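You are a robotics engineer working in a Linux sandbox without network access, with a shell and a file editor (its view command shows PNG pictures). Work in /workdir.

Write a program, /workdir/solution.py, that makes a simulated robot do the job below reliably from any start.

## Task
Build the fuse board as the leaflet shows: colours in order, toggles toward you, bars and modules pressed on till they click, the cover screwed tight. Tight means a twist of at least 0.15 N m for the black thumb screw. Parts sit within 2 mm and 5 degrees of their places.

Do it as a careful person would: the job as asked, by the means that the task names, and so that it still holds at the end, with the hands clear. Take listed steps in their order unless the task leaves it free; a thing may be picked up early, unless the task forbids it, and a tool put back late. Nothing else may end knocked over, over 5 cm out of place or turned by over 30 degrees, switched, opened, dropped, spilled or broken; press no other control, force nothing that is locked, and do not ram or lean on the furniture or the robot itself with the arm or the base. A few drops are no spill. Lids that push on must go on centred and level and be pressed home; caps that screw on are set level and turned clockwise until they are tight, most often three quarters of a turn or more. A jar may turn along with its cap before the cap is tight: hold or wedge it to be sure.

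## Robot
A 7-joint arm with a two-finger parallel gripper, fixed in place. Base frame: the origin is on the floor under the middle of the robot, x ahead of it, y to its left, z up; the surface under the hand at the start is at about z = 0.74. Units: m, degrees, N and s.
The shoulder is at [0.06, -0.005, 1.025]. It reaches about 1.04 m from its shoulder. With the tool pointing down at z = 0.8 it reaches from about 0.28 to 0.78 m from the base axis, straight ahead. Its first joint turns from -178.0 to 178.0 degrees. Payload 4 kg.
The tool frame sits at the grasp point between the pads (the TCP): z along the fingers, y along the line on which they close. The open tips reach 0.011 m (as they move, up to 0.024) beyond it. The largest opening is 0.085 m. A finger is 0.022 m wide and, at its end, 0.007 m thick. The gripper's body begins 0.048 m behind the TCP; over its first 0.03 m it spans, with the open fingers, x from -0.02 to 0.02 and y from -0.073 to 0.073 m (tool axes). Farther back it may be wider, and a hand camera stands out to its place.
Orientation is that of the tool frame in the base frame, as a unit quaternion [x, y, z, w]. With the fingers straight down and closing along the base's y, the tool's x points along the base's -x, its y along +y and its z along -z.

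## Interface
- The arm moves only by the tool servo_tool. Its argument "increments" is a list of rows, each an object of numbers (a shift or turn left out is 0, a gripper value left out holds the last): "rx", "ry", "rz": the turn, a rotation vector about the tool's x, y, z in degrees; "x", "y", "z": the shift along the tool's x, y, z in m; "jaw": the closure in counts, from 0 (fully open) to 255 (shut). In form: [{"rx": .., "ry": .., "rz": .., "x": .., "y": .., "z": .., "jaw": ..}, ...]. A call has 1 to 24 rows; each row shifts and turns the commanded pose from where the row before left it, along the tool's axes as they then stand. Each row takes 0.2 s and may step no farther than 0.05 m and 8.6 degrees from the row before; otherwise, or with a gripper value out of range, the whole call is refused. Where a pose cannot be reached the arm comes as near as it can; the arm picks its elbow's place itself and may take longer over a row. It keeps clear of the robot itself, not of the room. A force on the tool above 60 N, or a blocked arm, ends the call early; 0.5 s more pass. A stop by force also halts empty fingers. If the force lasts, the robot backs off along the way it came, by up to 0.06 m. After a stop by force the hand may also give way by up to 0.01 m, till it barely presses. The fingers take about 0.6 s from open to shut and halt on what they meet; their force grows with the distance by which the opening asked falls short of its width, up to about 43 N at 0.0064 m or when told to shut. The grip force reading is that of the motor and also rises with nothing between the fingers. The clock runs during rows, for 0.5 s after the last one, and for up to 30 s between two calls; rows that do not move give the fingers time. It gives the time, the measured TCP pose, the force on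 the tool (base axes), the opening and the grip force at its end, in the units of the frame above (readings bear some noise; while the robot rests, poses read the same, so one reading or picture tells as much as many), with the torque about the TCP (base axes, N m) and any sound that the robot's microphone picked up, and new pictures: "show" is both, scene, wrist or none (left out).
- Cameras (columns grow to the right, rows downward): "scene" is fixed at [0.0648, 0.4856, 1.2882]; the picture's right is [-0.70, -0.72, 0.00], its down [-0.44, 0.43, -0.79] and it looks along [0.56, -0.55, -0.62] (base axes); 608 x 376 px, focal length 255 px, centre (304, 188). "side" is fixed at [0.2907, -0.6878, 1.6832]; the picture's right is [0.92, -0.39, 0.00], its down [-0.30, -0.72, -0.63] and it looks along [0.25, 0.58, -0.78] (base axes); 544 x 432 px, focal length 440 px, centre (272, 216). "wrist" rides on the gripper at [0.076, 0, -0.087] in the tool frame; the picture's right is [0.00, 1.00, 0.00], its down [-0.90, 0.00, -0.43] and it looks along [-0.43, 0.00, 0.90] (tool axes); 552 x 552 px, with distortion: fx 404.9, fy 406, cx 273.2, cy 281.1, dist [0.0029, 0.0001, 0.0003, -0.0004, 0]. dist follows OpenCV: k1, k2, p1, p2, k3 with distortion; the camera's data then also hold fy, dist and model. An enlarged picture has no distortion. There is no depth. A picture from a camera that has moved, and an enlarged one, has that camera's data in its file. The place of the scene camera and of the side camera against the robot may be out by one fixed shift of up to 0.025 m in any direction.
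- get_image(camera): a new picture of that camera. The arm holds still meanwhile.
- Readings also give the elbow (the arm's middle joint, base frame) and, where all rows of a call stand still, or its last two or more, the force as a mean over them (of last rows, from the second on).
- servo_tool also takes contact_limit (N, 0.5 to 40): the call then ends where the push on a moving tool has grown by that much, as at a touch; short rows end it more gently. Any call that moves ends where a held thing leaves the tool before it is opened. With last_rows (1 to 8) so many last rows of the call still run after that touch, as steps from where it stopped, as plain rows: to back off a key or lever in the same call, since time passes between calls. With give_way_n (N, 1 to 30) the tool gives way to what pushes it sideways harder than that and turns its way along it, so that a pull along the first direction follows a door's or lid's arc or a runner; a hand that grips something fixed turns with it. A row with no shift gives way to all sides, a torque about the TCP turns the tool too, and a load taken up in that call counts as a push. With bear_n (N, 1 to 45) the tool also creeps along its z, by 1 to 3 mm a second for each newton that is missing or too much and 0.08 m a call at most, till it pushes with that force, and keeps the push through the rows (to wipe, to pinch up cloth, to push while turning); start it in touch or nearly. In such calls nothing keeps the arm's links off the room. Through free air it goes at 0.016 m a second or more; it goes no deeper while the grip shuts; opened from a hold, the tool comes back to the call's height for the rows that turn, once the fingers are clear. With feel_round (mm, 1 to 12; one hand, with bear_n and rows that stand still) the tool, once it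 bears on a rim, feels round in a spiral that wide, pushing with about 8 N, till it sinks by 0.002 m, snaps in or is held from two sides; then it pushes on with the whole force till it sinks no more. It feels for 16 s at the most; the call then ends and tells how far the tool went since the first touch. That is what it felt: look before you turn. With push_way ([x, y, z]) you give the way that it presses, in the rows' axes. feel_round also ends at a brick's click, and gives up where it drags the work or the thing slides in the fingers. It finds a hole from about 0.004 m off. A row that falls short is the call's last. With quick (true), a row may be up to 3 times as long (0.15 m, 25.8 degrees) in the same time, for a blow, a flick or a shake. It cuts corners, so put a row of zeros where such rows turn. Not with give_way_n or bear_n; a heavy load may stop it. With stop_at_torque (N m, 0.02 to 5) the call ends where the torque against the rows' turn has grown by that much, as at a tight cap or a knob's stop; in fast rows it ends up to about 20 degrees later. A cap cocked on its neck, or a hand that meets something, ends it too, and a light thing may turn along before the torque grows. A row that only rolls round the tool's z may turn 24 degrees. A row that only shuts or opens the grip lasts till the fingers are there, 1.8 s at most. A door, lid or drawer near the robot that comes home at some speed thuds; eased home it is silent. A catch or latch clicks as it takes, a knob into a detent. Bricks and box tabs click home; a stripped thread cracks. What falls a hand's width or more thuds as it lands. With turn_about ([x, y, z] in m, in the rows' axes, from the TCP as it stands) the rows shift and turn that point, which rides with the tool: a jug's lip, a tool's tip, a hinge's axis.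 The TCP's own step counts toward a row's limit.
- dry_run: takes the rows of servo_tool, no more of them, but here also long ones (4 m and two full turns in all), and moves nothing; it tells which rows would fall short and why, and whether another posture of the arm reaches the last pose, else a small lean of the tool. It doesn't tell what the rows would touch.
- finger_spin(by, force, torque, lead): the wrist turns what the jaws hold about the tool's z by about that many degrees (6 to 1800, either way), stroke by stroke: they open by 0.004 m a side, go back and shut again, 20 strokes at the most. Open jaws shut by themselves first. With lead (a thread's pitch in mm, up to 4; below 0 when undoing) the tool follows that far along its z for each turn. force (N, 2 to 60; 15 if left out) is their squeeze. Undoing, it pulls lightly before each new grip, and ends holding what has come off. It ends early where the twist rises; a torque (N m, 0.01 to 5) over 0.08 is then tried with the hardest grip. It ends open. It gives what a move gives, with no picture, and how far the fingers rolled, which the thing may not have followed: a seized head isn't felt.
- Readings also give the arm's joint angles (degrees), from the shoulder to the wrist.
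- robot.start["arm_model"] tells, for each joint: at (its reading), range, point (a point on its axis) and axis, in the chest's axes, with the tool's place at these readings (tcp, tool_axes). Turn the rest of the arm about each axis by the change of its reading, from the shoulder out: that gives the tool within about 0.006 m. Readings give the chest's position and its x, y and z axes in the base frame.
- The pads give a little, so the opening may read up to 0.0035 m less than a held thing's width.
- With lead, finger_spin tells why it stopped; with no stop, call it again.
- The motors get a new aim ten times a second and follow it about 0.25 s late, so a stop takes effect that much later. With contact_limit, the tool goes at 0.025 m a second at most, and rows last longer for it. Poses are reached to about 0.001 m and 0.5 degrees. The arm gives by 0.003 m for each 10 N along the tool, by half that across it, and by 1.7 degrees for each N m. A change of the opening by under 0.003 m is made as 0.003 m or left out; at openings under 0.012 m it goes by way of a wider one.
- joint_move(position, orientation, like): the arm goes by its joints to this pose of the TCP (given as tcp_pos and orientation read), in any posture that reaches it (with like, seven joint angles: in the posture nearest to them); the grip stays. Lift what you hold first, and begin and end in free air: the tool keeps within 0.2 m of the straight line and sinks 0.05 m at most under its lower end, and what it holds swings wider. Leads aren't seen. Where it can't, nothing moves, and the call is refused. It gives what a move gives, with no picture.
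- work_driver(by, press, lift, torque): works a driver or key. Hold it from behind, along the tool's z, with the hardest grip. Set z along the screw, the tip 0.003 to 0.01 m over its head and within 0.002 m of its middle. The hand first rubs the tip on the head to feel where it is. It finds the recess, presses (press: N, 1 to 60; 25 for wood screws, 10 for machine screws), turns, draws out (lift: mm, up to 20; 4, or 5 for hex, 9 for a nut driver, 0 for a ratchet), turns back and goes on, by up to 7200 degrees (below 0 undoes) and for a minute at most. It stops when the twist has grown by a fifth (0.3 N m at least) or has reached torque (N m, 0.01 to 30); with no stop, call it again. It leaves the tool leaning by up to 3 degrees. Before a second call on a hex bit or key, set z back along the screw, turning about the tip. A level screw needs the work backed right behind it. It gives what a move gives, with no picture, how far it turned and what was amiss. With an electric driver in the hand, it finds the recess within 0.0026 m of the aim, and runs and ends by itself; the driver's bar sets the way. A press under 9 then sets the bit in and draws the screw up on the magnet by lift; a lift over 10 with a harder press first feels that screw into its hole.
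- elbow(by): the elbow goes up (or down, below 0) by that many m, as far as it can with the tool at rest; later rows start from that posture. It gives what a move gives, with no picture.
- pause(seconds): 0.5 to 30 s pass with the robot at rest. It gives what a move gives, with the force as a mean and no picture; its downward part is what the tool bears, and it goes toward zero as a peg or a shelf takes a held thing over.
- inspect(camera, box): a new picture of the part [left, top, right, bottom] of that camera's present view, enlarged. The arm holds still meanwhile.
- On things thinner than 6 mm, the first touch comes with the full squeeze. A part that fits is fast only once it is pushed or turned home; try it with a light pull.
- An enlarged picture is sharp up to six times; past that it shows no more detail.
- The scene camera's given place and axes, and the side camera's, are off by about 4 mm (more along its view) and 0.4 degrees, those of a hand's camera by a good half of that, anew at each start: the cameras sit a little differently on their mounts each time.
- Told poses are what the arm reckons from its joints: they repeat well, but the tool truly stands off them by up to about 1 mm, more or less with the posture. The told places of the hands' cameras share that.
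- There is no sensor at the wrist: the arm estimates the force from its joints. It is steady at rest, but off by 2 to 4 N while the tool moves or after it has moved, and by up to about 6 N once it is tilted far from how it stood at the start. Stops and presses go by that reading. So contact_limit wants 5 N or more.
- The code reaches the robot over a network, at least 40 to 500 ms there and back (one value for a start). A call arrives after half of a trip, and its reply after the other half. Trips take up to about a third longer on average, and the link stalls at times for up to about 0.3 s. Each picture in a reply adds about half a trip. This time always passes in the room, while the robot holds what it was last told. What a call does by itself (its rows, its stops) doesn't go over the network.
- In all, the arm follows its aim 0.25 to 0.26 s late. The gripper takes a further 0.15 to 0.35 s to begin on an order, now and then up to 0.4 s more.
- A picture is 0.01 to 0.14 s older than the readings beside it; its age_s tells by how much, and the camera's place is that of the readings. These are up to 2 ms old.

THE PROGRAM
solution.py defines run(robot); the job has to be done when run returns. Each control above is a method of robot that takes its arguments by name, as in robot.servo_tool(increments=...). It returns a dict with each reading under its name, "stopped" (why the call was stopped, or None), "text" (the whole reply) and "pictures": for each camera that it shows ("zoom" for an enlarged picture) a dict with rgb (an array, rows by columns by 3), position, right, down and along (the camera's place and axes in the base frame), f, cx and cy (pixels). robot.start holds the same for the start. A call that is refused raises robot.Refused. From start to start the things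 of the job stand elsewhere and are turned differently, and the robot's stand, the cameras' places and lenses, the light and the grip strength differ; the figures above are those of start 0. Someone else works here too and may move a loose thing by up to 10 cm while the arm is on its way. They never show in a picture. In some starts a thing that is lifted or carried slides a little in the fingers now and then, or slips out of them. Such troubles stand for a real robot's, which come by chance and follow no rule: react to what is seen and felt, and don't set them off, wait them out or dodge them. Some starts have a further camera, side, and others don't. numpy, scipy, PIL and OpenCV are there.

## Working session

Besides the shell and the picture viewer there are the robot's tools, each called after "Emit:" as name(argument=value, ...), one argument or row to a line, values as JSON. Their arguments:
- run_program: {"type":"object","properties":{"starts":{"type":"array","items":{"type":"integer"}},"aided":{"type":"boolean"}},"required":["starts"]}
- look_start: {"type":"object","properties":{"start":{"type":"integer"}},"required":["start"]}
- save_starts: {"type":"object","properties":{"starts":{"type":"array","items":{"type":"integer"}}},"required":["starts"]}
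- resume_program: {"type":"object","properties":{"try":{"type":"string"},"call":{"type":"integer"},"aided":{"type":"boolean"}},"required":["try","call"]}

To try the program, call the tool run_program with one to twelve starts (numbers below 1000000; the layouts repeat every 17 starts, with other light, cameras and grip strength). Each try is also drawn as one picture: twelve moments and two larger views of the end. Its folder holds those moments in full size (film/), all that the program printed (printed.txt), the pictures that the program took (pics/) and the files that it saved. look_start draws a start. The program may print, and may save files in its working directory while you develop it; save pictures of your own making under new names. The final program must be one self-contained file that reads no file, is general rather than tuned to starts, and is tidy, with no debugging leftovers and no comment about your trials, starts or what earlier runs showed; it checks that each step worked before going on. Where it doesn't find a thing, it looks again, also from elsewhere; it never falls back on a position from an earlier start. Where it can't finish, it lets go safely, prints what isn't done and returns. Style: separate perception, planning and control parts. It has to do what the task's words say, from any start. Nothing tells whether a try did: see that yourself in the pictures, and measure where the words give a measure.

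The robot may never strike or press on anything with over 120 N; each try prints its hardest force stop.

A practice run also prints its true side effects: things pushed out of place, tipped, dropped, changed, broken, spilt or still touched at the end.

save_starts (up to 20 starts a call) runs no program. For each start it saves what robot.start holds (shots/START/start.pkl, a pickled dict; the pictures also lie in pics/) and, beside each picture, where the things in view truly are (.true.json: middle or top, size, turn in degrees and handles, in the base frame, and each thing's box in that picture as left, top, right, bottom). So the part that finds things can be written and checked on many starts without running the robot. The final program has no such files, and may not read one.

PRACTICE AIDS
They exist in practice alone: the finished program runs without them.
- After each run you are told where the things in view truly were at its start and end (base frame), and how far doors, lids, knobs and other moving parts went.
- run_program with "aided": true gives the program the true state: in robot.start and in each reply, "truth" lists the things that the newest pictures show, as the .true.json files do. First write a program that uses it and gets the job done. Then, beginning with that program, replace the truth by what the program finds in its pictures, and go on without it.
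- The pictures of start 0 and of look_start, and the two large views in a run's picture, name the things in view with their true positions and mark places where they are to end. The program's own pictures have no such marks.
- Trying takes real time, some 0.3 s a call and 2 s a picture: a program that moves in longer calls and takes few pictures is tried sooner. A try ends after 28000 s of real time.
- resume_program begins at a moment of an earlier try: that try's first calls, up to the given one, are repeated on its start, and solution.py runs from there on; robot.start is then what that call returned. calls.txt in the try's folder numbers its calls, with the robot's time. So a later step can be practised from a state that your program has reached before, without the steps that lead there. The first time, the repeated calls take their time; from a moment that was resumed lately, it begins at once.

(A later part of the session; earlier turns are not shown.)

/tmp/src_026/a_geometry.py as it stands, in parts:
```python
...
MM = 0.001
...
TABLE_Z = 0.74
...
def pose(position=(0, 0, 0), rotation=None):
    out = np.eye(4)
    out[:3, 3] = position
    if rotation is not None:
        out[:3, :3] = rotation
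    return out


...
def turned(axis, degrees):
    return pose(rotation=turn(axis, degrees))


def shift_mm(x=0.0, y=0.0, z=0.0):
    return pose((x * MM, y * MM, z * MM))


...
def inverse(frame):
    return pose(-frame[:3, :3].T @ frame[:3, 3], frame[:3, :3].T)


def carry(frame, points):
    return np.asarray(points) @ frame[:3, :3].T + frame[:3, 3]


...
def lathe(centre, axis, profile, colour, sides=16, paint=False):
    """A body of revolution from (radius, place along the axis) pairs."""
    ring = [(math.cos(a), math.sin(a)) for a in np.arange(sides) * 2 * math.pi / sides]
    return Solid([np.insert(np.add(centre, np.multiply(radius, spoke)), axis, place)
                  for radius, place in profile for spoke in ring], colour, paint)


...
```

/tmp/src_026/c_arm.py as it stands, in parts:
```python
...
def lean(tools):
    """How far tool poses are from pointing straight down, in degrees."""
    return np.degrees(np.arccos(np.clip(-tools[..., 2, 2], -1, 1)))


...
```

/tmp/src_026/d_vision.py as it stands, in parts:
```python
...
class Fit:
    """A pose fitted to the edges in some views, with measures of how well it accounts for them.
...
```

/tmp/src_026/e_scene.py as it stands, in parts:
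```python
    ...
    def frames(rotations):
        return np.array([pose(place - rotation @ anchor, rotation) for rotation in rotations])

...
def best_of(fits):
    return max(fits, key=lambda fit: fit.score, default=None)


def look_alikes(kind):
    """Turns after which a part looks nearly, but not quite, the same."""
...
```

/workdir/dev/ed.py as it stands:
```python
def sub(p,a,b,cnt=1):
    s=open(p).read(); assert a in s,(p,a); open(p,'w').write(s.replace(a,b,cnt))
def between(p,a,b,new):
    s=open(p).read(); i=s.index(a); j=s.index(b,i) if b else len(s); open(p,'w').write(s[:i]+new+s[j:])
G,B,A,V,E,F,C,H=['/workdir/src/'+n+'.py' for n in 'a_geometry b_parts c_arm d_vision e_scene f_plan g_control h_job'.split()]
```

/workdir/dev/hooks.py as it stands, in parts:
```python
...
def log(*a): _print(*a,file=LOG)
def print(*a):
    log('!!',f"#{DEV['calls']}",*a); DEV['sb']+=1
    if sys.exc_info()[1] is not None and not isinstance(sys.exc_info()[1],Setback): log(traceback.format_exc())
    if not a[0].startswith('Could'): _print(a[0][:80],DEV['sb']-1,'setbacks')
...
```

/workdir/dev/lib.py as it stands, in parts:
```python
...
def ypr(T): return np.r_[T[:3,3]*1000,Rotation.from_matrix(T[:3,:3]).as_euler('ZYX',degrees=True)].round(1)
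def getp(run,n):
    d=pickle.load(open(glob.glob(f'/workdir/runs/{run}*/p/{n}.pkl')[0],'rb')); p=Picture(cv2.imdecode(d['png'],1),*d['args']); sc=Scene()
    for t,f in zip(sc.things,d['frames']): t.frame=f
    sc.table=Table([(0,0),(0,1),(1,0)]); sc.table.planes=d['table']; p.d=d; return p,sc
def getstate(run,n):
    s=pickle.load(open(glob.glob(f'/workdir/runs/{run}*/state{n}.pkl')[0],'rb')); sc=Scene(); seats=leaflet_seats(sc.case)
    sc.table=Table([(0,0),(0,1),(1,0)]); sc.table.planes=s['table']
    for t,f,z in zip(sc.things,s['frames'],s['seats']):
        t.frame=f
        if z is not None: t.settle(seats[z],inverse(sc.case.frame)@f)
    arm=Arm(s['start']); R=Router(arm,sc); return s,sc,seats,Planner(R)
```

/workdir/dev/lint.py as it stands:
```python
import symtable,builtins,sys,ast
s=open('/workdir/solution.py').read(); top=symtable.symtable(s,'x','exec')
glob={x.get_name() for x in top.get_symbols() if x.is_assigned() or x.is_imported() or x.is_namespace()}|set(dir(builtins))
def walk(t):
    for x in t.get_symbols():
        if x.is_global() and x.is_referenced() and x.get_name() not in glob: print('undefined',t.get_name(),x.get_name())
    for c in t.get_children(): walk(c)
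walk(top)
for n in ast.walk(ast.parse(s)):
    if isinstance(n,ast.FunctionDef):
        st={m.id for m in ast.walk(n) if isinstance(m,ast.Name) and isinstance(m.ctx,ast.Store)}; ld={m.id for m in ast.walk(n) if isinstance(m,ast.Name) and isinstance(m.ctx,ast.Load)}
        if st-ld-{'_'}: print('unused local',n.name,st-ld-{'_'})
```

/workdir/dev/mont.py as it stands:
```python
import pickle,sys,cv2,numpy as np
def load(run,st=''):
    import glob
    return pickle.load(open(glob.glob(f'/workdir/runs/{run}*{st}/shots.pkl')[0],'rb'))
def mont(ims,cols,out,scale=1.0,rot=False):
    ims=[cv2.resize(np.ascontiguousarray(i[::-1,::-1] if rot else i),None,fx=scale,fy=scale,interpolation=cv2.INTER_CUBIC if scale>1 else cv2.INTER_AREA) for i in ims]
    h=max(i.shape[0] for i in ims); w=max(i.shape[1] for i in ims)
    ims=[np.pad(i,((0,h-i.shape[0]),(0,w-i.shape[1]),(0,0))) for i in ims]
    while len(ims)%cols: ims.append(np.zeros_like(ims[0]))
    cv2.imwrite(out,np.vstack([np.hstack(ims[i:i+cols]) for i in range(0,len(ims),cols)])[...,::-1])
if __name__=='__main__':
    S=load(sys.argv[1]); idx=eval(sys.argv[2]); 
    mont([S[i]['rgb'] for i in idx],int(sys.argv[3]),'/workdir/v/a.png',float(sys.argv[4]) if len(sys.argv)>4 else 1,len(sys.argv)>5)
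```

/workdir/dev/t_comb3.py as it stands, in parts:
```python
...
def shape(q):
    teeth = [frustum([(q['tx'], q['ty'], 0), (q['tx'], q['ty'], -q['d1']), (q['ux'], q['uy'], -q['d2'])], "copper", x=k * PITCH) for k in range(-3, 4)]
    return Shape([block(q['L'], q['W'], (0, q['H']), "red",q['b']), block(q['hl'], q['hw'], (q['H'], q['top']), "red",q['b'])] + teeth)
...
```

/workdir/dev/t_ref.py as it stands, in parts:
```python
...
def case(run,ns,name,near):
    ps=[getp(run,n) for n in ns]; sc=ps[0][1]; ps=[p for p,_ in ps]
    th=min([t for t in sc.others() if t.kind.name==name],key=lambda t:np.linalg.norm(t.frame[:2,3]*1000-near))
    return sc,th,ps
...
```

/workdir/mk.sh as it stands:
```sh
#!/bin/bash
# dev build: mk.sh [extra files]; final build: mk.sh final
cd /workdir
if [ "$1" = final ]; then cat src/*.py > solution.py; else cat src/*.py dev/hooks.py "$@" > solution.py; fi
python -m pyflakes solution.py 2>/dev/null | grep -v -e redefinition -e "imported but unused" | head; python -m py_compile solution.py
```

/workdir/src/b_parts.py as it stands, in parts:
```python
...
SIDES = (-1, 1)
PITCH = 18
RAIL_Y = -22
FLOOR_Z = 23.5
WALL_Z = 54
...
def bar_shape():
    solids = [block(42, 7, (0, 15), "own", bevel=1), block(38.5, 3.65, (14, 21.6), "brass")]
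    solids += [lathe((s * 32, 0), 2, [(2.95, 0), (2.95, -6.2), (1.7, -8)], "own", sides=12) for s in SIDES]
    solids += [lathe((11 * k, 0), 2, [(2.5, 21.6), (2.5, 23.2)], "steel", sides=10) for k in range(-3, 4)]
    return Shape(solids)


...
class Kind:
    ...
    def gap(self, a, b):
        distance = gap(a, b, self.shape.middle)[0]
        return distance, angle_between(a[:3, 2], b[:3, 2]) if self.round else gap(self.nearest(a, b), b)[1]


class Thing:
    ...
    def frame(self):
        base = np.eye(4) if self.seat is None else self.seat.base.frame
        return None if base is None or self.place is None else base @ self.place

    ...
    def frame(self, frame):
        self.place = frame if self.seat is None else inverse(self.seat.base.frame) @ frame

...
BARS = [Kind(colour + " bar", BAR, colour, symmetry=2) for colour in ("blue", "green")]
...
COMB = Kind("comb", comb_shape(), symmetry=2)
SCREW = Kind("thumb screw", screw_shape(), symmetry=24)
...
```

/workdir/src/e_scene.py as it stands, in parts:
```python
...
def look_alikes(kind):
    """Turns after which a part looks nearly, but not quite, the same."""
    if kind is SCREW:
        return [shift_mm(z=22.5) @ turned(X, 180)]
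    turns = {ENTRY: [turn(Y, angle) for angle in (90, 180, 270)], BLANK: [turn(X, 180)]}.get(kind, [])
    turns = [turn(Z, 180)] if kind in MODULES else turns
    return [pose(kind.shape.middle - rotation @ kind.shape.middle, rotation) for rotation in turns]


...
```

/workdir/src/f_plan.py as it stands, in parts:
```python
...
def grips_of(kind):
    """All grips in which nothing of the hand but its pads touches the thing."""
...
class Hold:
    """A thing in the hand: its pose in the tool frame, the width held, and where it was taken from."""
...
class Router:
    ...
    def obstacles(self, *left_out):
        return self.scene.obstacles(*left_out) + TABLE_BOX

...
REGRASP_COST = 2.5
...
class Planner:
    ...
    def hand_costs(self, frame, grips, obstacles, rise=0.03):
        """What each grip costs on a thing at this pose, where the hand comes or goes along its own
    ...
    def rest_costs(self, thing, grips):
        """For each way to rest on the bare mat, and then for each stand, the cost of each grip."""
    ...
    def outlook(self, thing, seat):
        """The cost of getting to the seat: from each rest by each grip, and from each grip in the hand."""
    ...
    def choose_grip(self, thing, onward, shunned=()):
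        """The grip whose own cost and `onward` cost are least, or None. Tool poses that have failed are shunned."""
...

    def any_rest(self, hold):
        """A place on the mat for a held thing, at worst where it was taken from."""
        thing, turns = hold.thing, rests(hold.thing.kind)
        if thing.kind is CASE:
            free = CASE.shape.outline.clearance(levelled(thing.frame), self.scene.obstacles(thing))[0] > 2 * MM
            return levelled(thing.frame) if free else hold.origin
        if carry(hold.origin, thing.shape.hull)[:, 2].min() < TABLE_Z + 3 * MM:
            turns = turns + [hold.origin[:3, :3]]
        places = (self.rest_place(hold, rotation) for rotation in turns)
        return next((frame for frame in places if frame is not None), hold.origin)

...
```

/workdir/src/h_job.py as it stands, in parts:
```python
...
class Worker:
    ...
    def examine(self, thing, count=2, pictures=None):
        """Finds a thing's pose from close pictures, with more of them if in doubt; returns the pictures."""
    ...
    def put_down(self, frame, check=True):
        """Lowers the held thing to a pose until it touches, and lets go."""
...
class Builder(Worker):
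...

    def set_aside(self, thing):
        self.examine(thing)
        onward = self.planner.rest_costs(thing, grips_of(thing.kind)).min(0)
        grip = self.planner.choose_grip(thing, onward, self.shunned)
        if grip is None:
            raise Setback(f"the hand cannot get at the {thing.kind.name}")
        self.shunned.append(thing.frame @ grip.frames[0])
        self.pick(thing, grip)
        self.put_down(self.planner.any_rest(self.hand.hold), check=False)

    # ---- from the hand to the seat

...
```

```bash
cd /workdir; python - <<'EOF'
exec(open('/workdir/dev/ed.py').read())
sub(E,'''    """Turns after which a part looks nearly, but not quite, the same."""
    if kind is SCREW:
        return [shift_mm(z=22.5) @ turned(X, 180)]
''','''    """Moves after which a part looks nearly, but not quite, the same."""
    if kind is SCREW:
        return [shift_mm(z=22.5) @ turned(X, 180)]
    if kind in BARS or kind is COMB:
        return [shift_mm(x=side * (PITCH if kind is COMB else BAR_PITCH)) for side in SIDES]
''')
sub(B,'PITCH = 18\n','PITCH = 18\nBAR_PITCH = 11\n')
sub(B,'lathe((11 * k, 0), 2, [(2.5, 21.6), (2.5, 23.2)], "steel", sides=10) for k in range(-3, 4)]','lathe((BAR_PITCH * k, 0), 2, [(2.5, 21.6), (2.5, 23.2)], "steel", sides=10) for k in range(-3, 4)]')
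EOF
cat > dev/t_alike.py <<'EOF'
exec(open('/workdir/dev/lib.py').read())
import re
from multiprocessing import Pool
def one(run):
    out=[]
    for m in re.finditer(r' refine ((?:blue|green) bar|comb) \[([\d, ]+)\] \[(.*?)\] -> (?:\[(.*?)\])?',open(f'/workdir/runs/{run}/log.txt').read()):
        if not m[4]: continue
        try: P=[getp(run,int(n)) for n in m[2].split(',')]
        except Exception as e: continue
        sc=P[-1][1]; pics=[p for p,_ in P]
        th=next(t for t in sc.things if t.kind.name==m[1]); v=np.array(m[4].split(),float)
        F=pose(v[:3]/1000,Rotation.from_euler('ZYX',v[3:],degrees=True).as_matrix())
        views=sc.views(pics,th); f0=Fit(th.kind,F,views); alts=[Fit(th.kind,F@t,views) for t in look_alikes(th.kind)]
        out.append((f0.score-max([a.score for a in alts if gap(a.frame,f0.frame)[0]>3*MM],default=0),run,m[1],m[2],f'{f0.score:.2f} sup{f0.support:.2f} agr{f0.agreement:.2f} new{f0.news:.2f} mk{f0.marked:.2f}',[f'{a.score:.2f}/{gap(a.frame,f0.frame)[0]*1000:.0f}' for a in alts]))
    return out
if __name__=='__main__':
    runs=[r[5:] for p in sys.argv[1].split(',') for r in sorted(glob.glob(f'runs/{p}_start*'))]
    with Pool(2) as p: R=sorted(sum(p.map(one,runs),[]))
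    print(len(R))
    for r in R[:16]: print(f'{r[0]:.2f}',*r[1:])
    print(np.percentile([r[0] for r in R],[10,25,50,75]))
EOF
time python dev/t_alike.py 023,024,025,026
```

```text
323
-0.96 024_start86 comb 630, 632 2.60 sup0.49 agr0.65 new0.47 mk1.00 ['1.98/18', '3.56/18']
-0.82 026_start115 blue bar 60, 62 2.59 sup0.58 agr0.65 new0.42 mk0.72 ['3.41/11', '2.10/11']
-0.81 026_start115 blue bar 28, 30 2.63 sup0.58 agr0.67 new0.43 mk0.73 ['3.44/11', '2.20/11']
-0.81 026_start105 blue bar 91, 94 2.23 sup0.57 agr0.58 new0.25 mk0.54 ['3.03/11', '1.97/11']
-0.79 025_start103 blue bar 28, 30, 33, 35 2.66 sup0.58 agr0.70 new0.43 mk0.75 ['3.46/11', '2.15/11']
-0.79 026_start114 blue bar 193, 195 2.62 sup0.58 agr0.66 new0.42 mk0.75 ['2.22/11', '3.40/11']
-0.78 025_start87 blue bar 63, 65 2.41 sup0.55 agr0.63 new0.33 mk0.68 ['3.19/11', '2.11/11']
-0.78 025_start103 blue bar 28, 30 2.63 sup0.56 agr0.67 new0.45 mk0.77 ['2.25/11', '3.41/11']
-0.77 026_start114 blue bar 125, 128 2.64 sup0.63 agr0.65 new0.38 mk0.70 ['2.23/11', '3.40/11']
-0.76 026_start114 blue bar 61, 64 2.63 sup0.62 agr0.66 new0.38 mk0.70 ['2.20/11', '3.39/11']
-0.73 026_start105 blue bar 28, 31 2.56 sup0.58 agr0.65 new0.37 mk0.77 ['3.29/11', '2.14/11']
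-0.69 026_start114 blue bar 28, 30 2.67 sup0.57 agr0.69 new0.45 mk0.80 ['2.22/11', '3.36/11']
-0.69 023_start71 blue bar 28, 30 2.67 sup0.57 agr0.68 new0.45 mk0.81 ['2.15/11', '3.36/11']
-0.66 025_start87 blue bar 28, 31 2.64 sup0.59 agr0.67 new0.41 mk0.76 ['3.30/11', '2.18/11']
-0.66 025_start103 blue bar 66, 69 2.48 sup0.56 agr0.63 new0.36 mk0.76 ['2.09/11', '3.14/11']
-0.61 024_start97 blue bar 28, 30 2.78 sup0.59 agr0.71 new0.48 mk0.84 ['3.39/11', '2.37/11']
[0.47 0.64 0.79 0.86]
real	0m26.858s
user	0m49.876s
sys	0m2.034s
```

```bash
cd /workdir; cat > dev/t_alike2.py <<'EOF'
exec(open('/workdir/dev/lib.py').read())
import re
from multiprocessing import Pool
def one(run):
    out=[]
    for m in re.finditer(r' refine (.*?) \[([\d, ]+)\] \[(.*?)\] -> (?:\[(.*?)\])?',open(f'/workdir/runs/{run}/log.txt').read()):
        if not m[4] or m[1] in('case','cover','module tray'): continue
        try: P=[getp(run,int(n)) for n in m[2].split(',')]
        except Exception as e: continue
        sc=P[-1][1]; pics=[p for p,_ in P]; v=np.array(m[4].split(),float); v0=np.array(m[3].split(),float)
        th=min((t for t in sc.things if t.kind.name==m[1] and t.frame is not None),key=lambda t:np.linalg.norm(t.frame[:3,3]-v0[:3]/1000))
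        F=pose(v[:3]/1000,Rotation.from_euler('ZYX',v[3:],degrees=True).as_matrix())
        views=sc.views(pics,th); f0=Fit(th.kind,F,views)
        f0=max([f0]+[Fit(th.kind,F@t,views) for t in look_alikes(th.kind) if th.kind in BARS+[COMB]],key=lambda f:f.score)
        F=f0.frame
        alts=[Fit(th.kind,F@shift_mm(*d),views) for s in (7,-7) for d in s*np.eye(3)]
        alts=[a for a in alts if th.kind.gap(a.frame,f0.frame)[0]>1.5*MM or th.kind.gap(a.frame,f0.frame)[1]>4]
        b=best_of(alts)
        out.append((f0.score-(b.score if b else 0),run,m[1],m[2],f'{f0.score:.2f} sup{f0.support:.2f} agr{f0.agreement:.2f} new{f0.news:.2f} mk{f0.marked:.2f}',b and str(np.array(th.kind.gap(b.frame,f0.frame))*(1000,1))))
    return out
if __name__=='__main__':
    runs=[r[5:] for p in sys.argv[1].split(',') for r in sorted(glob.glob(f'runs/{p}_start*'))]
    with Pool(2) as p: R=sorted(sum(p.map(one,runs),[]),key=lambda r:r[0])
    print(len(R))
    for r in R[:25]: print(f'{r[0]:.2f}',*r[1:])
    print(np.percentile([r[0] for r in R],[10,25,50,75]))
EOF
sed -i 's/R\[:16\]/R[16:34]/' dev/t_alike.py; python dev/t_alike.py 023,024,025,026 | cut -c1-130;  time python dev/t_alike2.py 024,025,026
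```

```text
323
-0.47 026_start109 blue bar 29, 31 2.32 sup0.52 agr0.64 new0.31 mk0.67 ['2.79/11', '1.88/11']
0.32 024_start95 green bar 37, 39 2.71 sup0.40 agr0.75 new0.70 mk0.93 ['2.36/10', '2.40/8']
0.35 024_start86 blue bar 28, 30, 33, 35 2.28 sup0.55 agr0.53 new0.36 mk0.58 ['1.68/10', '1.93/11']
0.40 025_start88 green bar 215, 217 2.53 sup0.74 agr0.53 new0.29 mk0.46 ['2.01/11', '2.13/11']
0.42 024_start93 comb 764, 766 3.50 sup0.78 agr0.76 new0.69 mk1.00 ['3.08/18', '2.85/18']
0.43 024_start93 comb 724, 726 3.54 sup0.78 agr0.77 new0.71 mk1.00 ['3.12/18', '2.90/18']
0.44 024_start93 comb 782, 784 3.53 sup0.77 agr0.77 new0.71 mk1.00 ['3.09/18', '2.90/18']
0.44 024_start93 comb 746, 748 3.54 sup0.79 agr0.77 new0.71 mk1.00 ['3.10/18', '2.88/18']
0.44 024_start93 comb 778, 780 3.54 sup0.77 agr0.78 new0.72 mk1.00 ['3.10/18', '2.89/18']
0.45 024_start93 comb 737, 739 3.54 sup0.78 agr0.77 new0.72 mk1.00 ['3.10/18', '2.92/18']
0.45 024_start98 blue bar 28, 30 2.98 sup0.71 agr0.71 new0.47 mk0.77 ['2.33/11', '2.52/11']
0.46 024_start93 comb 769, 771 3.52 sup0.78 agr0.77 new0.70 mk1.00 ['3.07/18', '2.89/18']
0.46 026_start104 blue bar 28, 30 3.47 sup0.78 agr0.79 new0.64 mk0.95 ['2.73/11', '3.01/11']
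0.46 024_start93 comb 751, 753 3.58 sup0.79 agr0.78 new0.72 mk1.00 ['3.12/18', '2.92/18']
0.46 024_start93 comb 791, 793 3.56 sup0.77 agr0.78 new0.73 mk1.00 ['3.10/18', '2.92/18']
0.47 024_start93 comb 760, 762 3.56 sup0.79 agr0.77 new0.72 mk1.00 ['3.09/18', '2.92/18']
0.47 024_start93 comb 733, 735 3.58 sup0.79 agr0.78 new0.72 mk1.00 ['3.10/18', '2.93/18']
0.48 024_start93 comb 755, 757 3.53 sup0.78 agr0.77 new0.71 mk1.00 ['3.05/18', '2.92/18']
[0.47 0.64 0.79 0.86]
1069
-0.11 025_start99 blank 501, 503 3.01 sup0.48 agr0.80 new0.74 mk1.00 [1.54 0.89]
-0.07 026_start104 blank 648, 650 2.91 sup0.46 agr0.79 new0.70 mk1.00 [2.44 1.62]
-0.05 025_start89 blank 826, 828 2.27 sup0.46 agr0.80 new0.04 mk1.00 [8.   3.17]
-0.04 026_start107 blank 596, 599 2.72 sup0.41 agr0.79 new0.60 mk1.00 [2.72 0.5 ]
0.00 024_start97 blank 687, 689 2.94 sup0.55 agr0.78 new0.55 mk1.00 [2.75 0.71]
0.00 026_start113 blank 641, 644 3.00 sup0.55 agr0.81 new0.60 mk1.00 [1.79 1.35]
0.02 025_start102 blank 522, 524 3.00 sup0.59 agr0.78 new0.54 mk1.00 [2.57 1.15]
0.03 024_start94 blank 810, 813 2.37 sup0.51 agr0.80 new0.05 mk1.00 [2.51 0.78]
0.05 024_start94 comb 898, 900 3.69 sup0.79 agr0.82 new0.78 mk1.00 [2.05 0.09]
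0.05 025_start89 blank 876, 879 2.33 sup0.46 agr0.79 new0.11 mk1.00 [3.01 2.47]
0.05 026_start113 blank 641, 644, 646, 648 3.02 sup0.52 agr0.86 new0.61 mk1.00 [1.61 0.3 ]
0.07 024_start92 comb 665, 667 3.51 sup0.73 agr0.81 new0.74 mk1.00 [2.43 0.01]
0.09 026_start114 blank 714, 716, 718, 720 2.93 sup0.49 agr0.86 new0.59 mk1.00 [2.1  0.62]
0.10 024_start94 blank 779, 782 3.01 sup0.55 agr0.80 new0.60 mk1.00 [2.68 1.42]
0.11 024_start96 blank 664, 666 2.87 sup0.52 agr0.78 new0.54 mk1.00 [2.78 1.36]
0.11 026_start112 thumb screw 1018, 1021, 1023 2.11 sup0.42 agr0.51 new0.26 mk1.00 [6.72 2.53]
0.12 025_start88 blank 696, 698 2.91 sup0.55 agr0.76 new0.56 mk1.00 [1.63 0.34]
0.12 024_start95 blank 764, 766 3.03 sup0.57 agr0.77 new0.62 mk1.00 [1.83 0.63]
0.12 024_start97 blank 687, 689, 691, 693 2.79 sup0.45 agr0.84 new0.54 mk1.00 [2.9  0.63]
0.13 025_start88 blank 619, 621, 623, 625 2.83 sup0.51 agr0.80 new0.50 mk1.00 [2.37 0.26]
0.13 024_start95 green bar 37, 39 2.71 sup0.40 agr0.75 new0.70 mk0.93 [5.12 0.34]
0.14 026_start107 blank 674, 676, 678, 681 3.05 sup0.50 agr0.85 new0.71 mk1.00 [2.04 0.8 ]
0.15 024_start91 blank 943, 945 3.15 sup0.61 agr0.81 new0.63 mk1.00 [1.73 0.69]
0.15 025_start88 blank 619, 621 2.88 sup0.54 agr0.75 new0.55 mk1.00 [1.72 0.4 ]
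0.15 025_start99 blank 481, 483 3.09 sup0.59 agr0.79 new0.63 mk1.00 [1.5  1.54]
[0.35 0.54 0.78 1.06]
real	2m26.069s
user	4m30.015s
sys	0m7.292s
```

```bash
cd /workdir; awk '/== .* fit the thumb screw/,/== .* tighten/' runs/026_start105/log.txt | grep -v '^   #' | cut -c1-190 | head -90
```

```text
== 21 fit the thumb screw call 829 t 1626.0 cpu 104 pics 206
 refine thumb screw [831, 833, 835] [411.3  81.5 750.4  95.2  -0.7   0.8] -> [412.1  79.  752.8 105.3  -0.4   0.1] sight3.0 agr0.55 new0.10 sup0.44 mk1.00
 refine thumb screw [831, 833, 835, 838, 840] [412.1  79.  752.8 105.3  -0.4   0.1] -> None
!! #840 Could not fit the thumb screw yet: it is not where it was.
 review [843, 845, 847] [('thumb screw', array([426.2, 133.3, 757.6, 151.7,  -0.3, 177.9]))]
 refine thumb screw [849, 851, 853] [426.2 133.3 757.6 151.7  -0.3 177.9] -> [ 426.6  133.6  757.6   -1.3    0.1 -179.6] sight3.0 agr0.85 new0.56 sup0.56 mk1.00
 blocker None
 refine thumb screw [855, 858] [ 426.6  133.6  757.6   -1.3    0.1 -179.6] -> [426.4 133.8 757.8  -0.9   0.1 179.9] sight2.0 agr0.82 new0.56 sup0.55 mk1.00
!! #858 Could not fit the thumb screw yet: the hand cannot get at the thumb screw.
 refine thumb screw [861, 863, 867] [472.3 289.7 753.1  -4.7   1.5  -0.4] -> [472.2 289.7 752.9  -6.6   0.1  -0.1] sight3.0 agr0.88 new0.56 sup0.67 mk1.00
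 pick thumb screw [  0.   -2.5  29.3  90.    0.  180. ] w25 c1.1 lean0
 last_look 869 [ 0.3 -0.2  0. ] sight1.00 agr0.75 sup0.59
 hold 875 [ 0.1 -0.2 -0.5 -0.2 -0.3  0. ] sup0.56 agr0.74
 hold 878 [ 0.3  0.  -0.1 -0.2 -0.9  0. ] sup0.57 agr0.74
 adjust [ 0.5 -0.7 -0.1 -0. ] gain0.68 err0.5
 line_up lean1 sight0.26 agr0.37 sup0.44 case [ 521.8 -108.4  -90.3] doubt0.4
 holds True [ 0.2 -0.2  5.  -0.7  1.7 -0.1]
 glance 887 True sight1.00 agr0.75 sup0.62 sight0.21 agr0.33 sup0.61
== 22 fit the thumb screw call 887 t 1758.9 cpu 120 pics 226
 refine thumb screw [890, 892, 894] [426.4 133.8 757.8  -0.9   0.1 179.9] -> [426.5 133.8 757.9  90.4   0.  179.8] sight3.0 agr0.86 new0.60 sup0.56 mk1.00
 pick thumb screw [  0.   14.9  -7.7  90.  -45.    0. ] w25 c1.8 lean45
 last_look 897 [ 0.3  0.  -0.2] sight1.00 agr0.71 sup0.52
 hold 903 [ 0.4  0.1  0.6  0.1 -0.1 -0.1] sup0.55 agr0.71
 put_down [ 401.3  198.4  752.7 -140.     0.    90. ] lean45
!! #904 Could not fit the thumb screw yet: it slipped out of the fingers.
 review [907, 909, 912] [('thumb screw', array([ 408.7,  197.2,  757.5,   -4.6,    1.1, -179.4]))]
 refine thumb screw [914, 916, 918] [ 408.7  197.2  757.5   -4.6    1.1 -179.4] -> [408.3 197.6 757.6   0.2  -0.  179.7] sight3.0 agr0.86 new0.58 sup0.54 mk1.00
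 refine thumb screw [914, 916, 918, 921, 923] [408.3 197.6 757.6   0.2  -0.  179.7] -> [408.5 197.4 757.7  -0.3  -0.  179.8] sight5.0 agr0.89 new0.61 sup0.54 mk1.00
 pick thumb screw [  0.   14.9  -7.7 -90.   45.    0. ] w25 c1.8 lean45
 last_look 926 [ 0.6 -0.4 -0. ] sight1.00 agr0.62 sup0.44
 hold 932 [-0.7  0.   0.6  0.   0.9  0. ] sup0.49 agr0.69
 put_down [ 400.7  238.   752.7 -160.     0.    90. ] lean46
 hold 935 [-0.   0.  -0.2  0.1 -0.5  0.1] sup0.52 agr0.67
 refine thumb screw [942, 944, 946] [ 400.2  237.6  752.7 -160.1    0.2   90.1] -> [ 402.7  238.1  753.3 -160.    -1.3   89.7] sight3.0 agr0.85 new0.50 sup0.57 mk1.00
 pick thumb screw [  0.   13.   28.3  90.   30.  180. ] w25 c1.4 lean60
 last_look 949 [-0.5  0.6 -0.1] sight1.00 agr0.74 sup0.62
 hold 955 [-12.1   0.1  11.3   0.4  -6.1  -0.2] sup0.61 agr0.74
!! #955 Could not fit the thumb screw yet: it slid in the fingers.
 hold 958 [-0.1  0.1 -0.2  0.1  0.1 -0.1] sup0.59 agr0.72
 adjust [-0.9 -0.6  0.1  0.2] gain0.68 err0.5
 line_up lean24 sight0.38 agr0.53 sup0.57 case [ 522.2 -108.   -90.1] doubt0.4
 hold 968 [-0.2 -0.2 -1.  -0.6 -0.2  0.2] sup0.65 agr0.73
 adjust [-0.7 -0.3  0.   0.1] gain0.68 err0.5
 line_up lean24 sight0.38 agr0.53 sup0.58 case [ 522.5 -107.8  -90.1] doubt0.4
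!! #974 Could not fit the thumb screw yet: it slipped out of the fingers.
 review [978, 980, 982] [('thumb screw', array([ 495.5, -231.3,  835.6,   64.2,    5.4,   19.1]))]
 refine thumb screw [984, 986, 988] [ 495.5 -231.3  835.6   64.2    5.4   19.1] -> [ 499.7 -232.2  835.7   64.8    0.1   -0. ] sight2.8 agr0.84 new0.37 sup0.67 mk1.00
 refine thumb screw [984, 986, 988, 990, 993] [ 499.7 -232.2  835.7   64.8    0.1   -0. ] -> [ 499.6 -232.   835.5   65.2    0.1    0. ] sight4.5 agr0.89 new0.44 sup0.70 mk1.00
 holds True [ 0.1 -0.4  4.6 -0.1 -0.1  5.5]
 glance 993 True sight4.51 agr0.89 sup0.70 sight0.69 agr0.63 sup0.55
== 23 tighten the thumb screw call 993 t 2000.1 cpu 142 pics 257
```

```bash
cd /workdir; sed -n 1,129p src/f_plan.py
```

```text
# ======================================================================================
# Planning: how things can be held
# ======================================================================================

def pinches(kind):
    """Pairs of opposite faces to hold a thing by: the axis across them, their box in mm, and a cost."""
    half = kind.shape.corners[:, 0].max() / MM
    if kind in MODULES:
        return [(1, (half, 22.5, (42, 68)), 0), (0, (half, 22.5, (6, 68)), 0),
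                (2, (half, (22.5, 39), (0, 42)), 0.6), (2, (half, (-39, -22.5), (0, 42)), 0.6)]
    if kind in BARS:
        return [(1, (20, 7, (1, 14)), 0), (1, (20, 3.65, (15, 21.6)), 0.3), (2, (16, 3, (0, 23.2)), 0.3),
                (0, (38.5, 3.65, (15, 21.6)), 0.3), (0, (42, 6.5, (0.5, 14.5)), 0.8)]
    return {BLANK: [(1, (half, 22.5, (42, 68)), 0), (0, (half, 22.5, (6, 68)), 0), (1, (half, 27, (6, 42)), 0.2),
                    (2, (half, 17, (6, 70)), 0.4)],
            ENTRY: [(0, (15, 7, (0, 25.7)), 0), (1, (15, 7, (0, 25.7)), 0), (2, (15, 7, (0, 25.7)), 0.2)],
            COMB: [(0, (15, 4.8, (7, 20)), 0), (1, (15, 4.8, (0, 20)), 0)],
            SCREW: [(0, (12.7, 4, (5.8, 15.7)), 0)],
            COVER: [(1, (40, (18, 32), (36.6, 52.6)), 0), (1, (50, (-84, -45.3), (14, 36.6)), 0.5)],
            CASE: [(1, (30, (RAIL_Y - 17.5, RAIL_Y + 17.5), (22, 30.5)), 0)]}[kind]


def rests(kind):
    """The turns in which a thing stays put on the mat."""
    upright, on_faces, on_sides = [np.eye(3)], [turn(X, 90), turn(X, -90)], [turn(Y, 90), turn(Y, -90)]
    if kind in MODULES or kind is BLANK:
        return upright + on_sides
    if kind is ENTRY:
        return upright + on_faces + on_sides
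    if kind is SCREW:
        return upright + [turn(X, 66), turn(X, 90)]
    return upright if kind in (COVER, CASE) else on_faces


class Grips:
    """Ways to hold a thing: tool poses in the thing's frame, the widths held, and how poor each is."""

    def __init__(self, frames, widths, costs):
        self.frames, self.widths, self.costs = np.asarray(frames), np.asarray(widths), np.asarray(costs)

    def __len__(self):
        return len(self.costs)

    def __getitem__(self, chosen):
        chosen = np.atleast_1d(chosen)
        return Grips(self.frames[chosen], self.widths[chosen], self.costs[chosen])


def pinch_grips(kind, axis, box, cost):
    """The grips on one pair of faces, from all round and at several depths."""
    ranges = np.array([(-r, r) if np.isscalar(r) else r for r in box], float) * MM
    width, across = ranges[axis, 1] - ranges[axis, 0], np.eye(3)[axis]
    ticks = [[low / 2 + high / 2] if k == axis else np.arange(low + MM / 2, high, MM)
             for k, (low, high) in enumerate(ranges)]
    face = np.stack(np.meshgrid(*ticks), -1).reshape(-1, 3)
    centre, weight = face.mean(0), kind.shape.filling.mean(0)
    heavy = kind in (CASE, COVER)
    rows = []
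    for angle in range(0, 360, 15):
        ahead = turn(across, angle) @ np.eye(3)[axis - 1]
        side = np.cross(across, ahead)
        depths, offsets = (face - centre) @ ahead, (face - centre) @ side
        for offset in np.array((0, 2.5, -2.5, 5, -5, 8, -8, 12, -12, 17, -17)) * MM:
            beside = abs(offsets - offset) < PAD_HALF_WIDTH
            if not beside.any():
                continue
            for tip in depths[beside].min() + np.array((4.5, 6, 8, 10, 12.5, 15.5, 19, 23, 28)) * MM:
                held = beside & (depths < tip)
                area = held.sum()
                if area < 14 or tip > depths[beside].max() + 6 * MM:
                    continue
                lever = weight - face[held].mean(0)
                lever = abs(lever @ side) * (4 if heavy else 1) + 0.3 * abs(lever @ ahead)
                poor = (cost + 3 * math.exp(-area / 40) + math.exp(-area / 200) + lever / 0.04
                        + 0.6 * (offsets[held].mean() - offset) ** 2 / PAD_HALF_WIDTH ** 2)
                point = centre + offset * side + (tip - tip_reach(width)) * ahead
                rows += [(pose(point, np.c_[s * side, s * across, ahead]), round(width, 4), poor) for s in SIDES]
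    return Grips(*zip(*rows))


@functools.lru_cache(maxsize=None)
def grips_of(kind):
    """All grips in which nothing of the hand but its pads touches the thing."""
    rows = []
    for pinch in pinches(kind):
        grips = pinch_grips(kind, *pinch)
        width = grips.widths[0]
        room = hand_boxes(width + 1.2 * MM).clearance(grips.frames, kind.shape.boxes, 2 * MM)
        grips = grips[room > 0.5 * MM]
        if kind.round:
            grips = grips[grips.costs < grips.costs.min() + 0.9]
        for twin in kind.symmetries[:12:2] if kind.round else [np.eye(4)]:
            rows += zip(twin @ grips.frames, grips.widths, grips.costs)
    return Grips(*zip(*rows))


# ======================================================================================
# Planning: routes through free air
# ======================================================================================

ARM_AXIS = np.array((0.06, 0.0, 0.0))
CAMERA_AWAY = np.diag([1.0, -1, -1])
TABLE_BOX = Boxes(np.array([(0.6, 0, TABLE_Z - 0.1)]), np.eye(3)[None], np.array([(1, 1.5, 0.1)]))
CRUISE_Z = TABLE_Z + 0.115


def polar(tool):
    """A tool pose as bearing, radius, height, lean and roll; the roll's seam is where the wrist's is."""
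    place = tool[:3, 3] - ARM_AXIS
    bearing = math.atan2(place[1], place[0])
    rotation = turn(Z, -math.degrees(bearing)) @ tool[:3, :3]
    swing = unit(np.cross(-Z, rotation[:, 2])) * math.radians(lean(tool))
    roll = CAMERA_AWAY @ Rotation.from_rotvec(-swing).as_matrix() @ rotation
    return np.r_[bearing, math.hypot(*place[:2]), place[2], swing[:2], math.atan2(roll[1, 0], roll[0, 0])]


def unpolar(values):
    values = np.atleast_2d(values)
    bearing = Rotation.from_rotvec(values[:, :1] * Z).as_matrix()
    tools = np.tile(np.eye(4), (len(values), 1, 1))
    tools[:, :3, :3] = (bearing @ Rotation.from_rotvec(np.c_[values[:, 3:5], np.zeros(len(values))]).as_matrix()
                        @ CAMERA_AWAY @ Rotation.from_rotvec(values[:, 5:] * Z).as_matrix())
    tools[:, :3, 3] = bearing[:, :, 0] * values[:, 1:2] + values[:, 2:3] * Z + ARM_AXIS
    return tools


def sweep(start, goal, shift, angle, eased=False):
```

```bash
cd /workdir; cat > dev/t_x.py <<'EOF'
exec(open('/workdir/dev/lib.py').read())
s,sc,seats,pl=getstate('026_start105',887)
th=[t for t in sc.things if t.kind is SCREW and t.seat is None][0]
print(ypr(inverse(sc.module_tray.frame)@th.frame), ypr(sc.module_tray.frame), ypr(sc.case.frame))
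g=grips_of(SCREW); print(len(g))
for yaw in range(0,30,4):
    th.frame=th.frame@turned(Z,4)
    hc=pl.hand_costs(th.frame,g,pl.router.obstacles(th)); on=pl.rest_costs(th,g).min(0)
    print(yaw,np.isfinite(hc).sum(),np.isfinite(hc+on).sum(),(g.costs+hc+on).min(), sorted(set(lean(th.frame@g.frames[np.isfinite(hc)]).round())), sorted(set(lean(th.frame@g.frames[np.isfinite(on)]).round())))
EOF
python dev/t_x.py
```

```text
[  58.7 -177.7   17.8   89.3    0.1  179.8] [604.3 192.1 740.  -90.1   0.   -0. ] [ 521.8 -108.4  740.   -90.3    0.     0. ]
9048
0 694 0 inf [np.float64(0.0), np.float64(15.0), np.float64(30.0), np.float64(45.0), np.float64(60.0)] [np.float64(30.0), np.float64(45.0), np.float64(60.0), np.float64(75.0), np.float64(90.0), np.float64(105.0), np.float64(120.0), np.float64(135.0), np.float64(150.0), np.float64(165.0), np.float64(180.0)]
4 710 1 7.582623712771222 [np.float64(0.0), np.float64(15.0), np.float64(30.0), np.float64(45.0), np.float64(60.0)] [np.float64(30.0), np.float64(45.0), np.float64(60.0), np.float64(75.0), np.float64(90.0), np.float64(105.0), np.float64(120.0), np.float64(135.0), np.float64(150.0), np.float64(165.0), np.float64(180.0)]
8 710 1 8.267026432281803 [np.float64(0.0), np.float64(15.0), np.float64(30.0), np.float64(45.0), np.float64(60.0)] [np.float64(30.0), np.float64(45.0), np.float64(60.0), np.float64(75.0), np.float64(90.0), np.float64(105.0), np.float64(120.0), np.float64(135.0), np.float64(150.0), np.float64(165.0), np.float64(180.0)]
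12 715 1 9.134332505592141 [np.float64(0.0), np.float64(15.0), np.float64(30.0), np.float64(45.0), np.float64(60.0)] [np.float64(30.0), np.float64(45.0), np.float64(60.0), np.float64(75.0), np.float64(90.0), np.float64(105.0), np.float64(120.0), np.float64(135.0), np.float64(150.0), np.float64(165.0), np.float64(180.0)]
16 704 1 10.246108271487387 [np.float64(0.0), np.float64(15.0), np.float64(30.0), np.float64(45.0), np.float64(60.0)] [np.float64(30.0), np.float64(45.0), np.float64(60.0), np.float64(75.0), np.float64(90.0), np.float64(105.0), np.float64(120.0), np.float64(135.0), np.float64(150.0), np.float64(165.0), np.float64(180.0)]
20 712 1 11.606582602801154 [np.float64(0.0), np.float64(15.0), np.float64(30.0), np.float64(45.0), np.float64(60.0)] [np.float64(30.0), np.float64(45.0), np.float64(60.0), np.float64(75.0), np.float64(90.0), np.float64(105.0), np.float64(120.0), np.float64(135.0), np.float64(150.0), np.float64(165.0), np.float64(180.0)]
24 708 1 13.20418272046004 [np.float64(0.0), np.float64(15.0), np.float64(30.0), np.float64(45.0), np.float64(60.0)] [np.float64(30.0), np.float64(45.0), np.float64(60.0), np.float64(75.0), np.float64(90.0), np.float64(105.0), np.float64(120.0), np.float64(135.0), np.float64(150.0), np.float64(165.0), np.float64(180.0)]
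28 704 1 15.032419870847384 [np.float64(0.0), np.float64(15.0), np.float64(30.0), np.float64(45.0), np.float64(60.0)] [np.float64(30.0), np.float64(45.0), np.float64(60.0), np.float64(75.0), np.float64(90.0), np.float64(105.0), np.float64(120.0), np.float64(135.0), np.float64(150.0), np.float64(165.0), np.float64(180.0)]
```

```bash
cd /workdir; python - <<'EOF'
exec(open('/workdir/dev/ed.py').read())
sub(F,'''    def any_rest(self, hold):
        """A place on the mat for a held thing, at worst where it was taken from."""
''','''    def any_rest(self, hold, elsewhere=False):
        """A place on the mat for a held thing; at worst where it was taken from, unless it has to go elsewhere."""
''')
sub(F,'''        if carry(hold.origin, thing.shape.hull)[:, 2].min() < TABLE_Z + 3 * MM:''','''        if elsewhere or carry(hold.origin, thing.shape.hull)[:, 2].min() < TABLE_Z + 3 * MM:''')
sub(H,'''    def set_aside(self, thing):
        self.examine(thing)
        onward = self.planner.rest_costs(thing, grips_of(thing.kind)).min(0)
''','''    def set_aside(self, thing):
        """Moves a part to a free place on the mat, at worst turned just as it lies."""
        self.examine(thing)
        onward = np.minimum(self.planner.rest_costs(thing, grips_of(thing.kind)).min(0), 4 * REGRASP_COST)
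''')
sub(H,'''        self.put_down(self.planner.any_rest(self.hand.hold), check=False)

    # ---- from the hand''','''        self.put_down(self.planner.any_rest(self.hand.hold, elsewhere=True), check=False)

    # ---- from the hand''')
EOF
cat dev/slips.py; python dev/slips.py '02[3-6]' | cut -c1-220 | head -90
```

```text
import sys,glob,re,collections
runs=sorted(sum((glob.glob(f'runs/{r}_start*/log.txt') for r in sys.argv[1:]),[]))
stat=collections.defaultdict(lambda:[0,0,0])
for f in runs:
    cur=None; seq=[]
    for line in open(f):
        m=re.match(r' pick (.*?) \[(.*?)\] w(\d+) c([\d.]+) lean(\d+)',line)
        if m:
            v=[float(x) for x in m.group(2).split()]
            name=m.group(1)
            name='module' if ('breaker' in name or 'isolator' in name or 'leakage' in name) else ('bar' if name.endswith('bar') and 'comb' not in name else name)
            cur=(name,m.group(3),int(round(int(m.group(5))/20)*20)); stat[cur][0]+=1; seq.append('.')
        if line.startswith('!!') and 'slipped' in line: stat[cur][1]+=1; seq[-1]='S'
        if line.startswith('!!') and 'slid' in line: stat[cur][2]+=1; seq[-1]='s'
    print(f[5:18],''.join(seq))
for k in sorted(stat): print(k,stat[k])
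023_start68/l ...........s.........s.....s..
023_start70/l .....S.......s...............s.
023_start71/l ...........................
023_start72/l ..........SS......s..S...........
023_start73/l .S.....s.........S.s..SSS....
023_start77/l ............................
023_start81/l .............s...S.S......s...
023_start82/l .......................s...
023_start83/l ........................s...
023_start84/l ..........................
024_start86/l ....s......s.....S...s........
024_start90/l .s...........S...s....S..S...
024_start91/l S...S..............S.S.....s...ss................
024_start92/l ..........................
024_start93/l .....................s
024_start94/l ............Ss..S.S.......s..s..
024_start95/l ......S.......S......s.S.....S......
024_start96/l .S.S.......S.Ss.ss.........S..S.S...
024_start97/l .....S.SS.......ss.....s..Ss.....
024_start98/l .....................s.....
025_start100/ .Ss...s..............s..s.....
025_start101/ ..........................
025_start102/ .s.........................
025_start103/ .s.S.....s.....S.....s...S.s...
025_start108/ ..s................sS.....
025_start110/ .........................
025_start87/l .s.s.......................
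025_start88/l S..S.........................
025_start89/l S.S....S.................SS.S
025_start99/l ...........................
026_start104/ ...........................
026_start105/ S.s.s........s....S........s.S.S
026_start106/ ...............................
026_start107/ .s..s.....................
026_start109/ ..S.............s..s....S..
026_start111/ ...........................
026_start112/ ..........................
026_start113/ ...........ssS......ss.........
026_start114/ ...........s..........S..s..
026_start115/ .s.................s.s.s....
('bar', '14', 0) [30, 2, 4]
('bar', '14', 20) [4, 0, 0]
('bar', '23', 0) [29, 3, 0]
('bar', '84', 0) [13, 3, 4]
('bar', '84', 20) [3, 0, 1]
('bar', '84', 40) [8, 1, 0]
('bar', '84', 60) [53, 1, 3]
('blank', '18', 0) [2, 0, 0]
('blank', '18', 40) [1, 0, 0]
('blank', '45', 0) [60, 1, 9]
('blank', '45', 20) [7, 0, 0]
('blank', '45', 40) [1, 0, 0]
('blank', '45', 60) [2, 0, 0]
('blank', '54', 0) [13, 0, 1]
('blank', '54', 20) [11, 0, 1]
('blank', '54', 40) [45, 5, 3]
('blank', '64', 0) [8, 0, 0]
('blank', '64', 20) [27, 2, 0]
('cable entry', '14', 0) [148, 3, 6]
('cable entry', '14', 20) [18, 1, 0]
('cable entry', '14', 40) [1, 0, 0]
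('cable entry', '26', 0) [3, 0, 0]
('cable entry', '30', 0) [8, 0, 0]
('cable entry', '30', 20) [5, 0, 0]
('cable entry', '30', 40) [10, 3, 0]
('case', '35', 0) [50, 4, 0]
('comb', '30', 0) [50, 2, 7]
('comb', '30', 20) [7, 2, 0]
('comb', '30', 40) [15, 1, 0]
('comb', '30', 60) [24, 4, 1]
('cover', '14', 0) [7, 1, 1]
('cover', '14', 20) [16, 0, 1]
('cover', '14', 40) [18, 2, 3]
('cover', '39', 40) [1, 0, 0]
('module', '36', 20) [19, 0, 1]
('module', '42', 0) [1, 0, 0]
('module', '42', 20) [2, 0, 0]
('module', '45', 0) [296, 12, 22]
('module', '45', 20) [27, 1, 1]
('module', '45', 40) [29, 1, 0]
('module', '45', 60) [3, 0, 0]
('thumb screw', '25', 0) [78, 1, 0]
('thumb screw', '25', 20) [3, 0, 1]
('thumb screw', '25', 40) [10, 1, 0]
('thumb screw', '25', 60) [3, 1, 1]
```

```bash
cd /workdir; python dev/t_x.py | head -1; cat >> dev/t_x.py <<'EOF'
th.frame=th.frame@turned(Z,-28)
on=np.minimum(pl.rest_costs(th,g).min(0),10); gr=pl.choose_grip(th,on); print(gr.costs,lean(th.frame@gr.frames[0]))
h=Hold(th,inverse(gr.frames[0]),gr.widths[0]); f=pl.any_rest(h,True); print(ypr(f)); th.frame=f
seat=seats[-1]; fr,fh=pl.outlook(th,seat); print(pl.choose_grip(th,fh) is not None)
seat=seats[-2]; fr,fh=pl.outlook(th,seat); print(pl.choose_grip(th,fh) is not None)
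EOF
python dev/t_x.py | tail -4; ./mk.sh; python dev/lint.py; rm -rf /tmp/src_027; cp -r src /tmp/src_027; df -h /workdir | tail -1
```

```text
[  58.7 -177.7   17.8   89.3    0.1  179.8] [604.3 192.1 740.  -90.1   0.   -0. ] [ 521.8 -108.4  740.   -90.3    0.     0. ]
[1.34] 0.1492587281318066
[400.  160.  757.5 -24.9   0.1 179.9]
True
False
/dev/vda        252G   12G   70G  15% /
```

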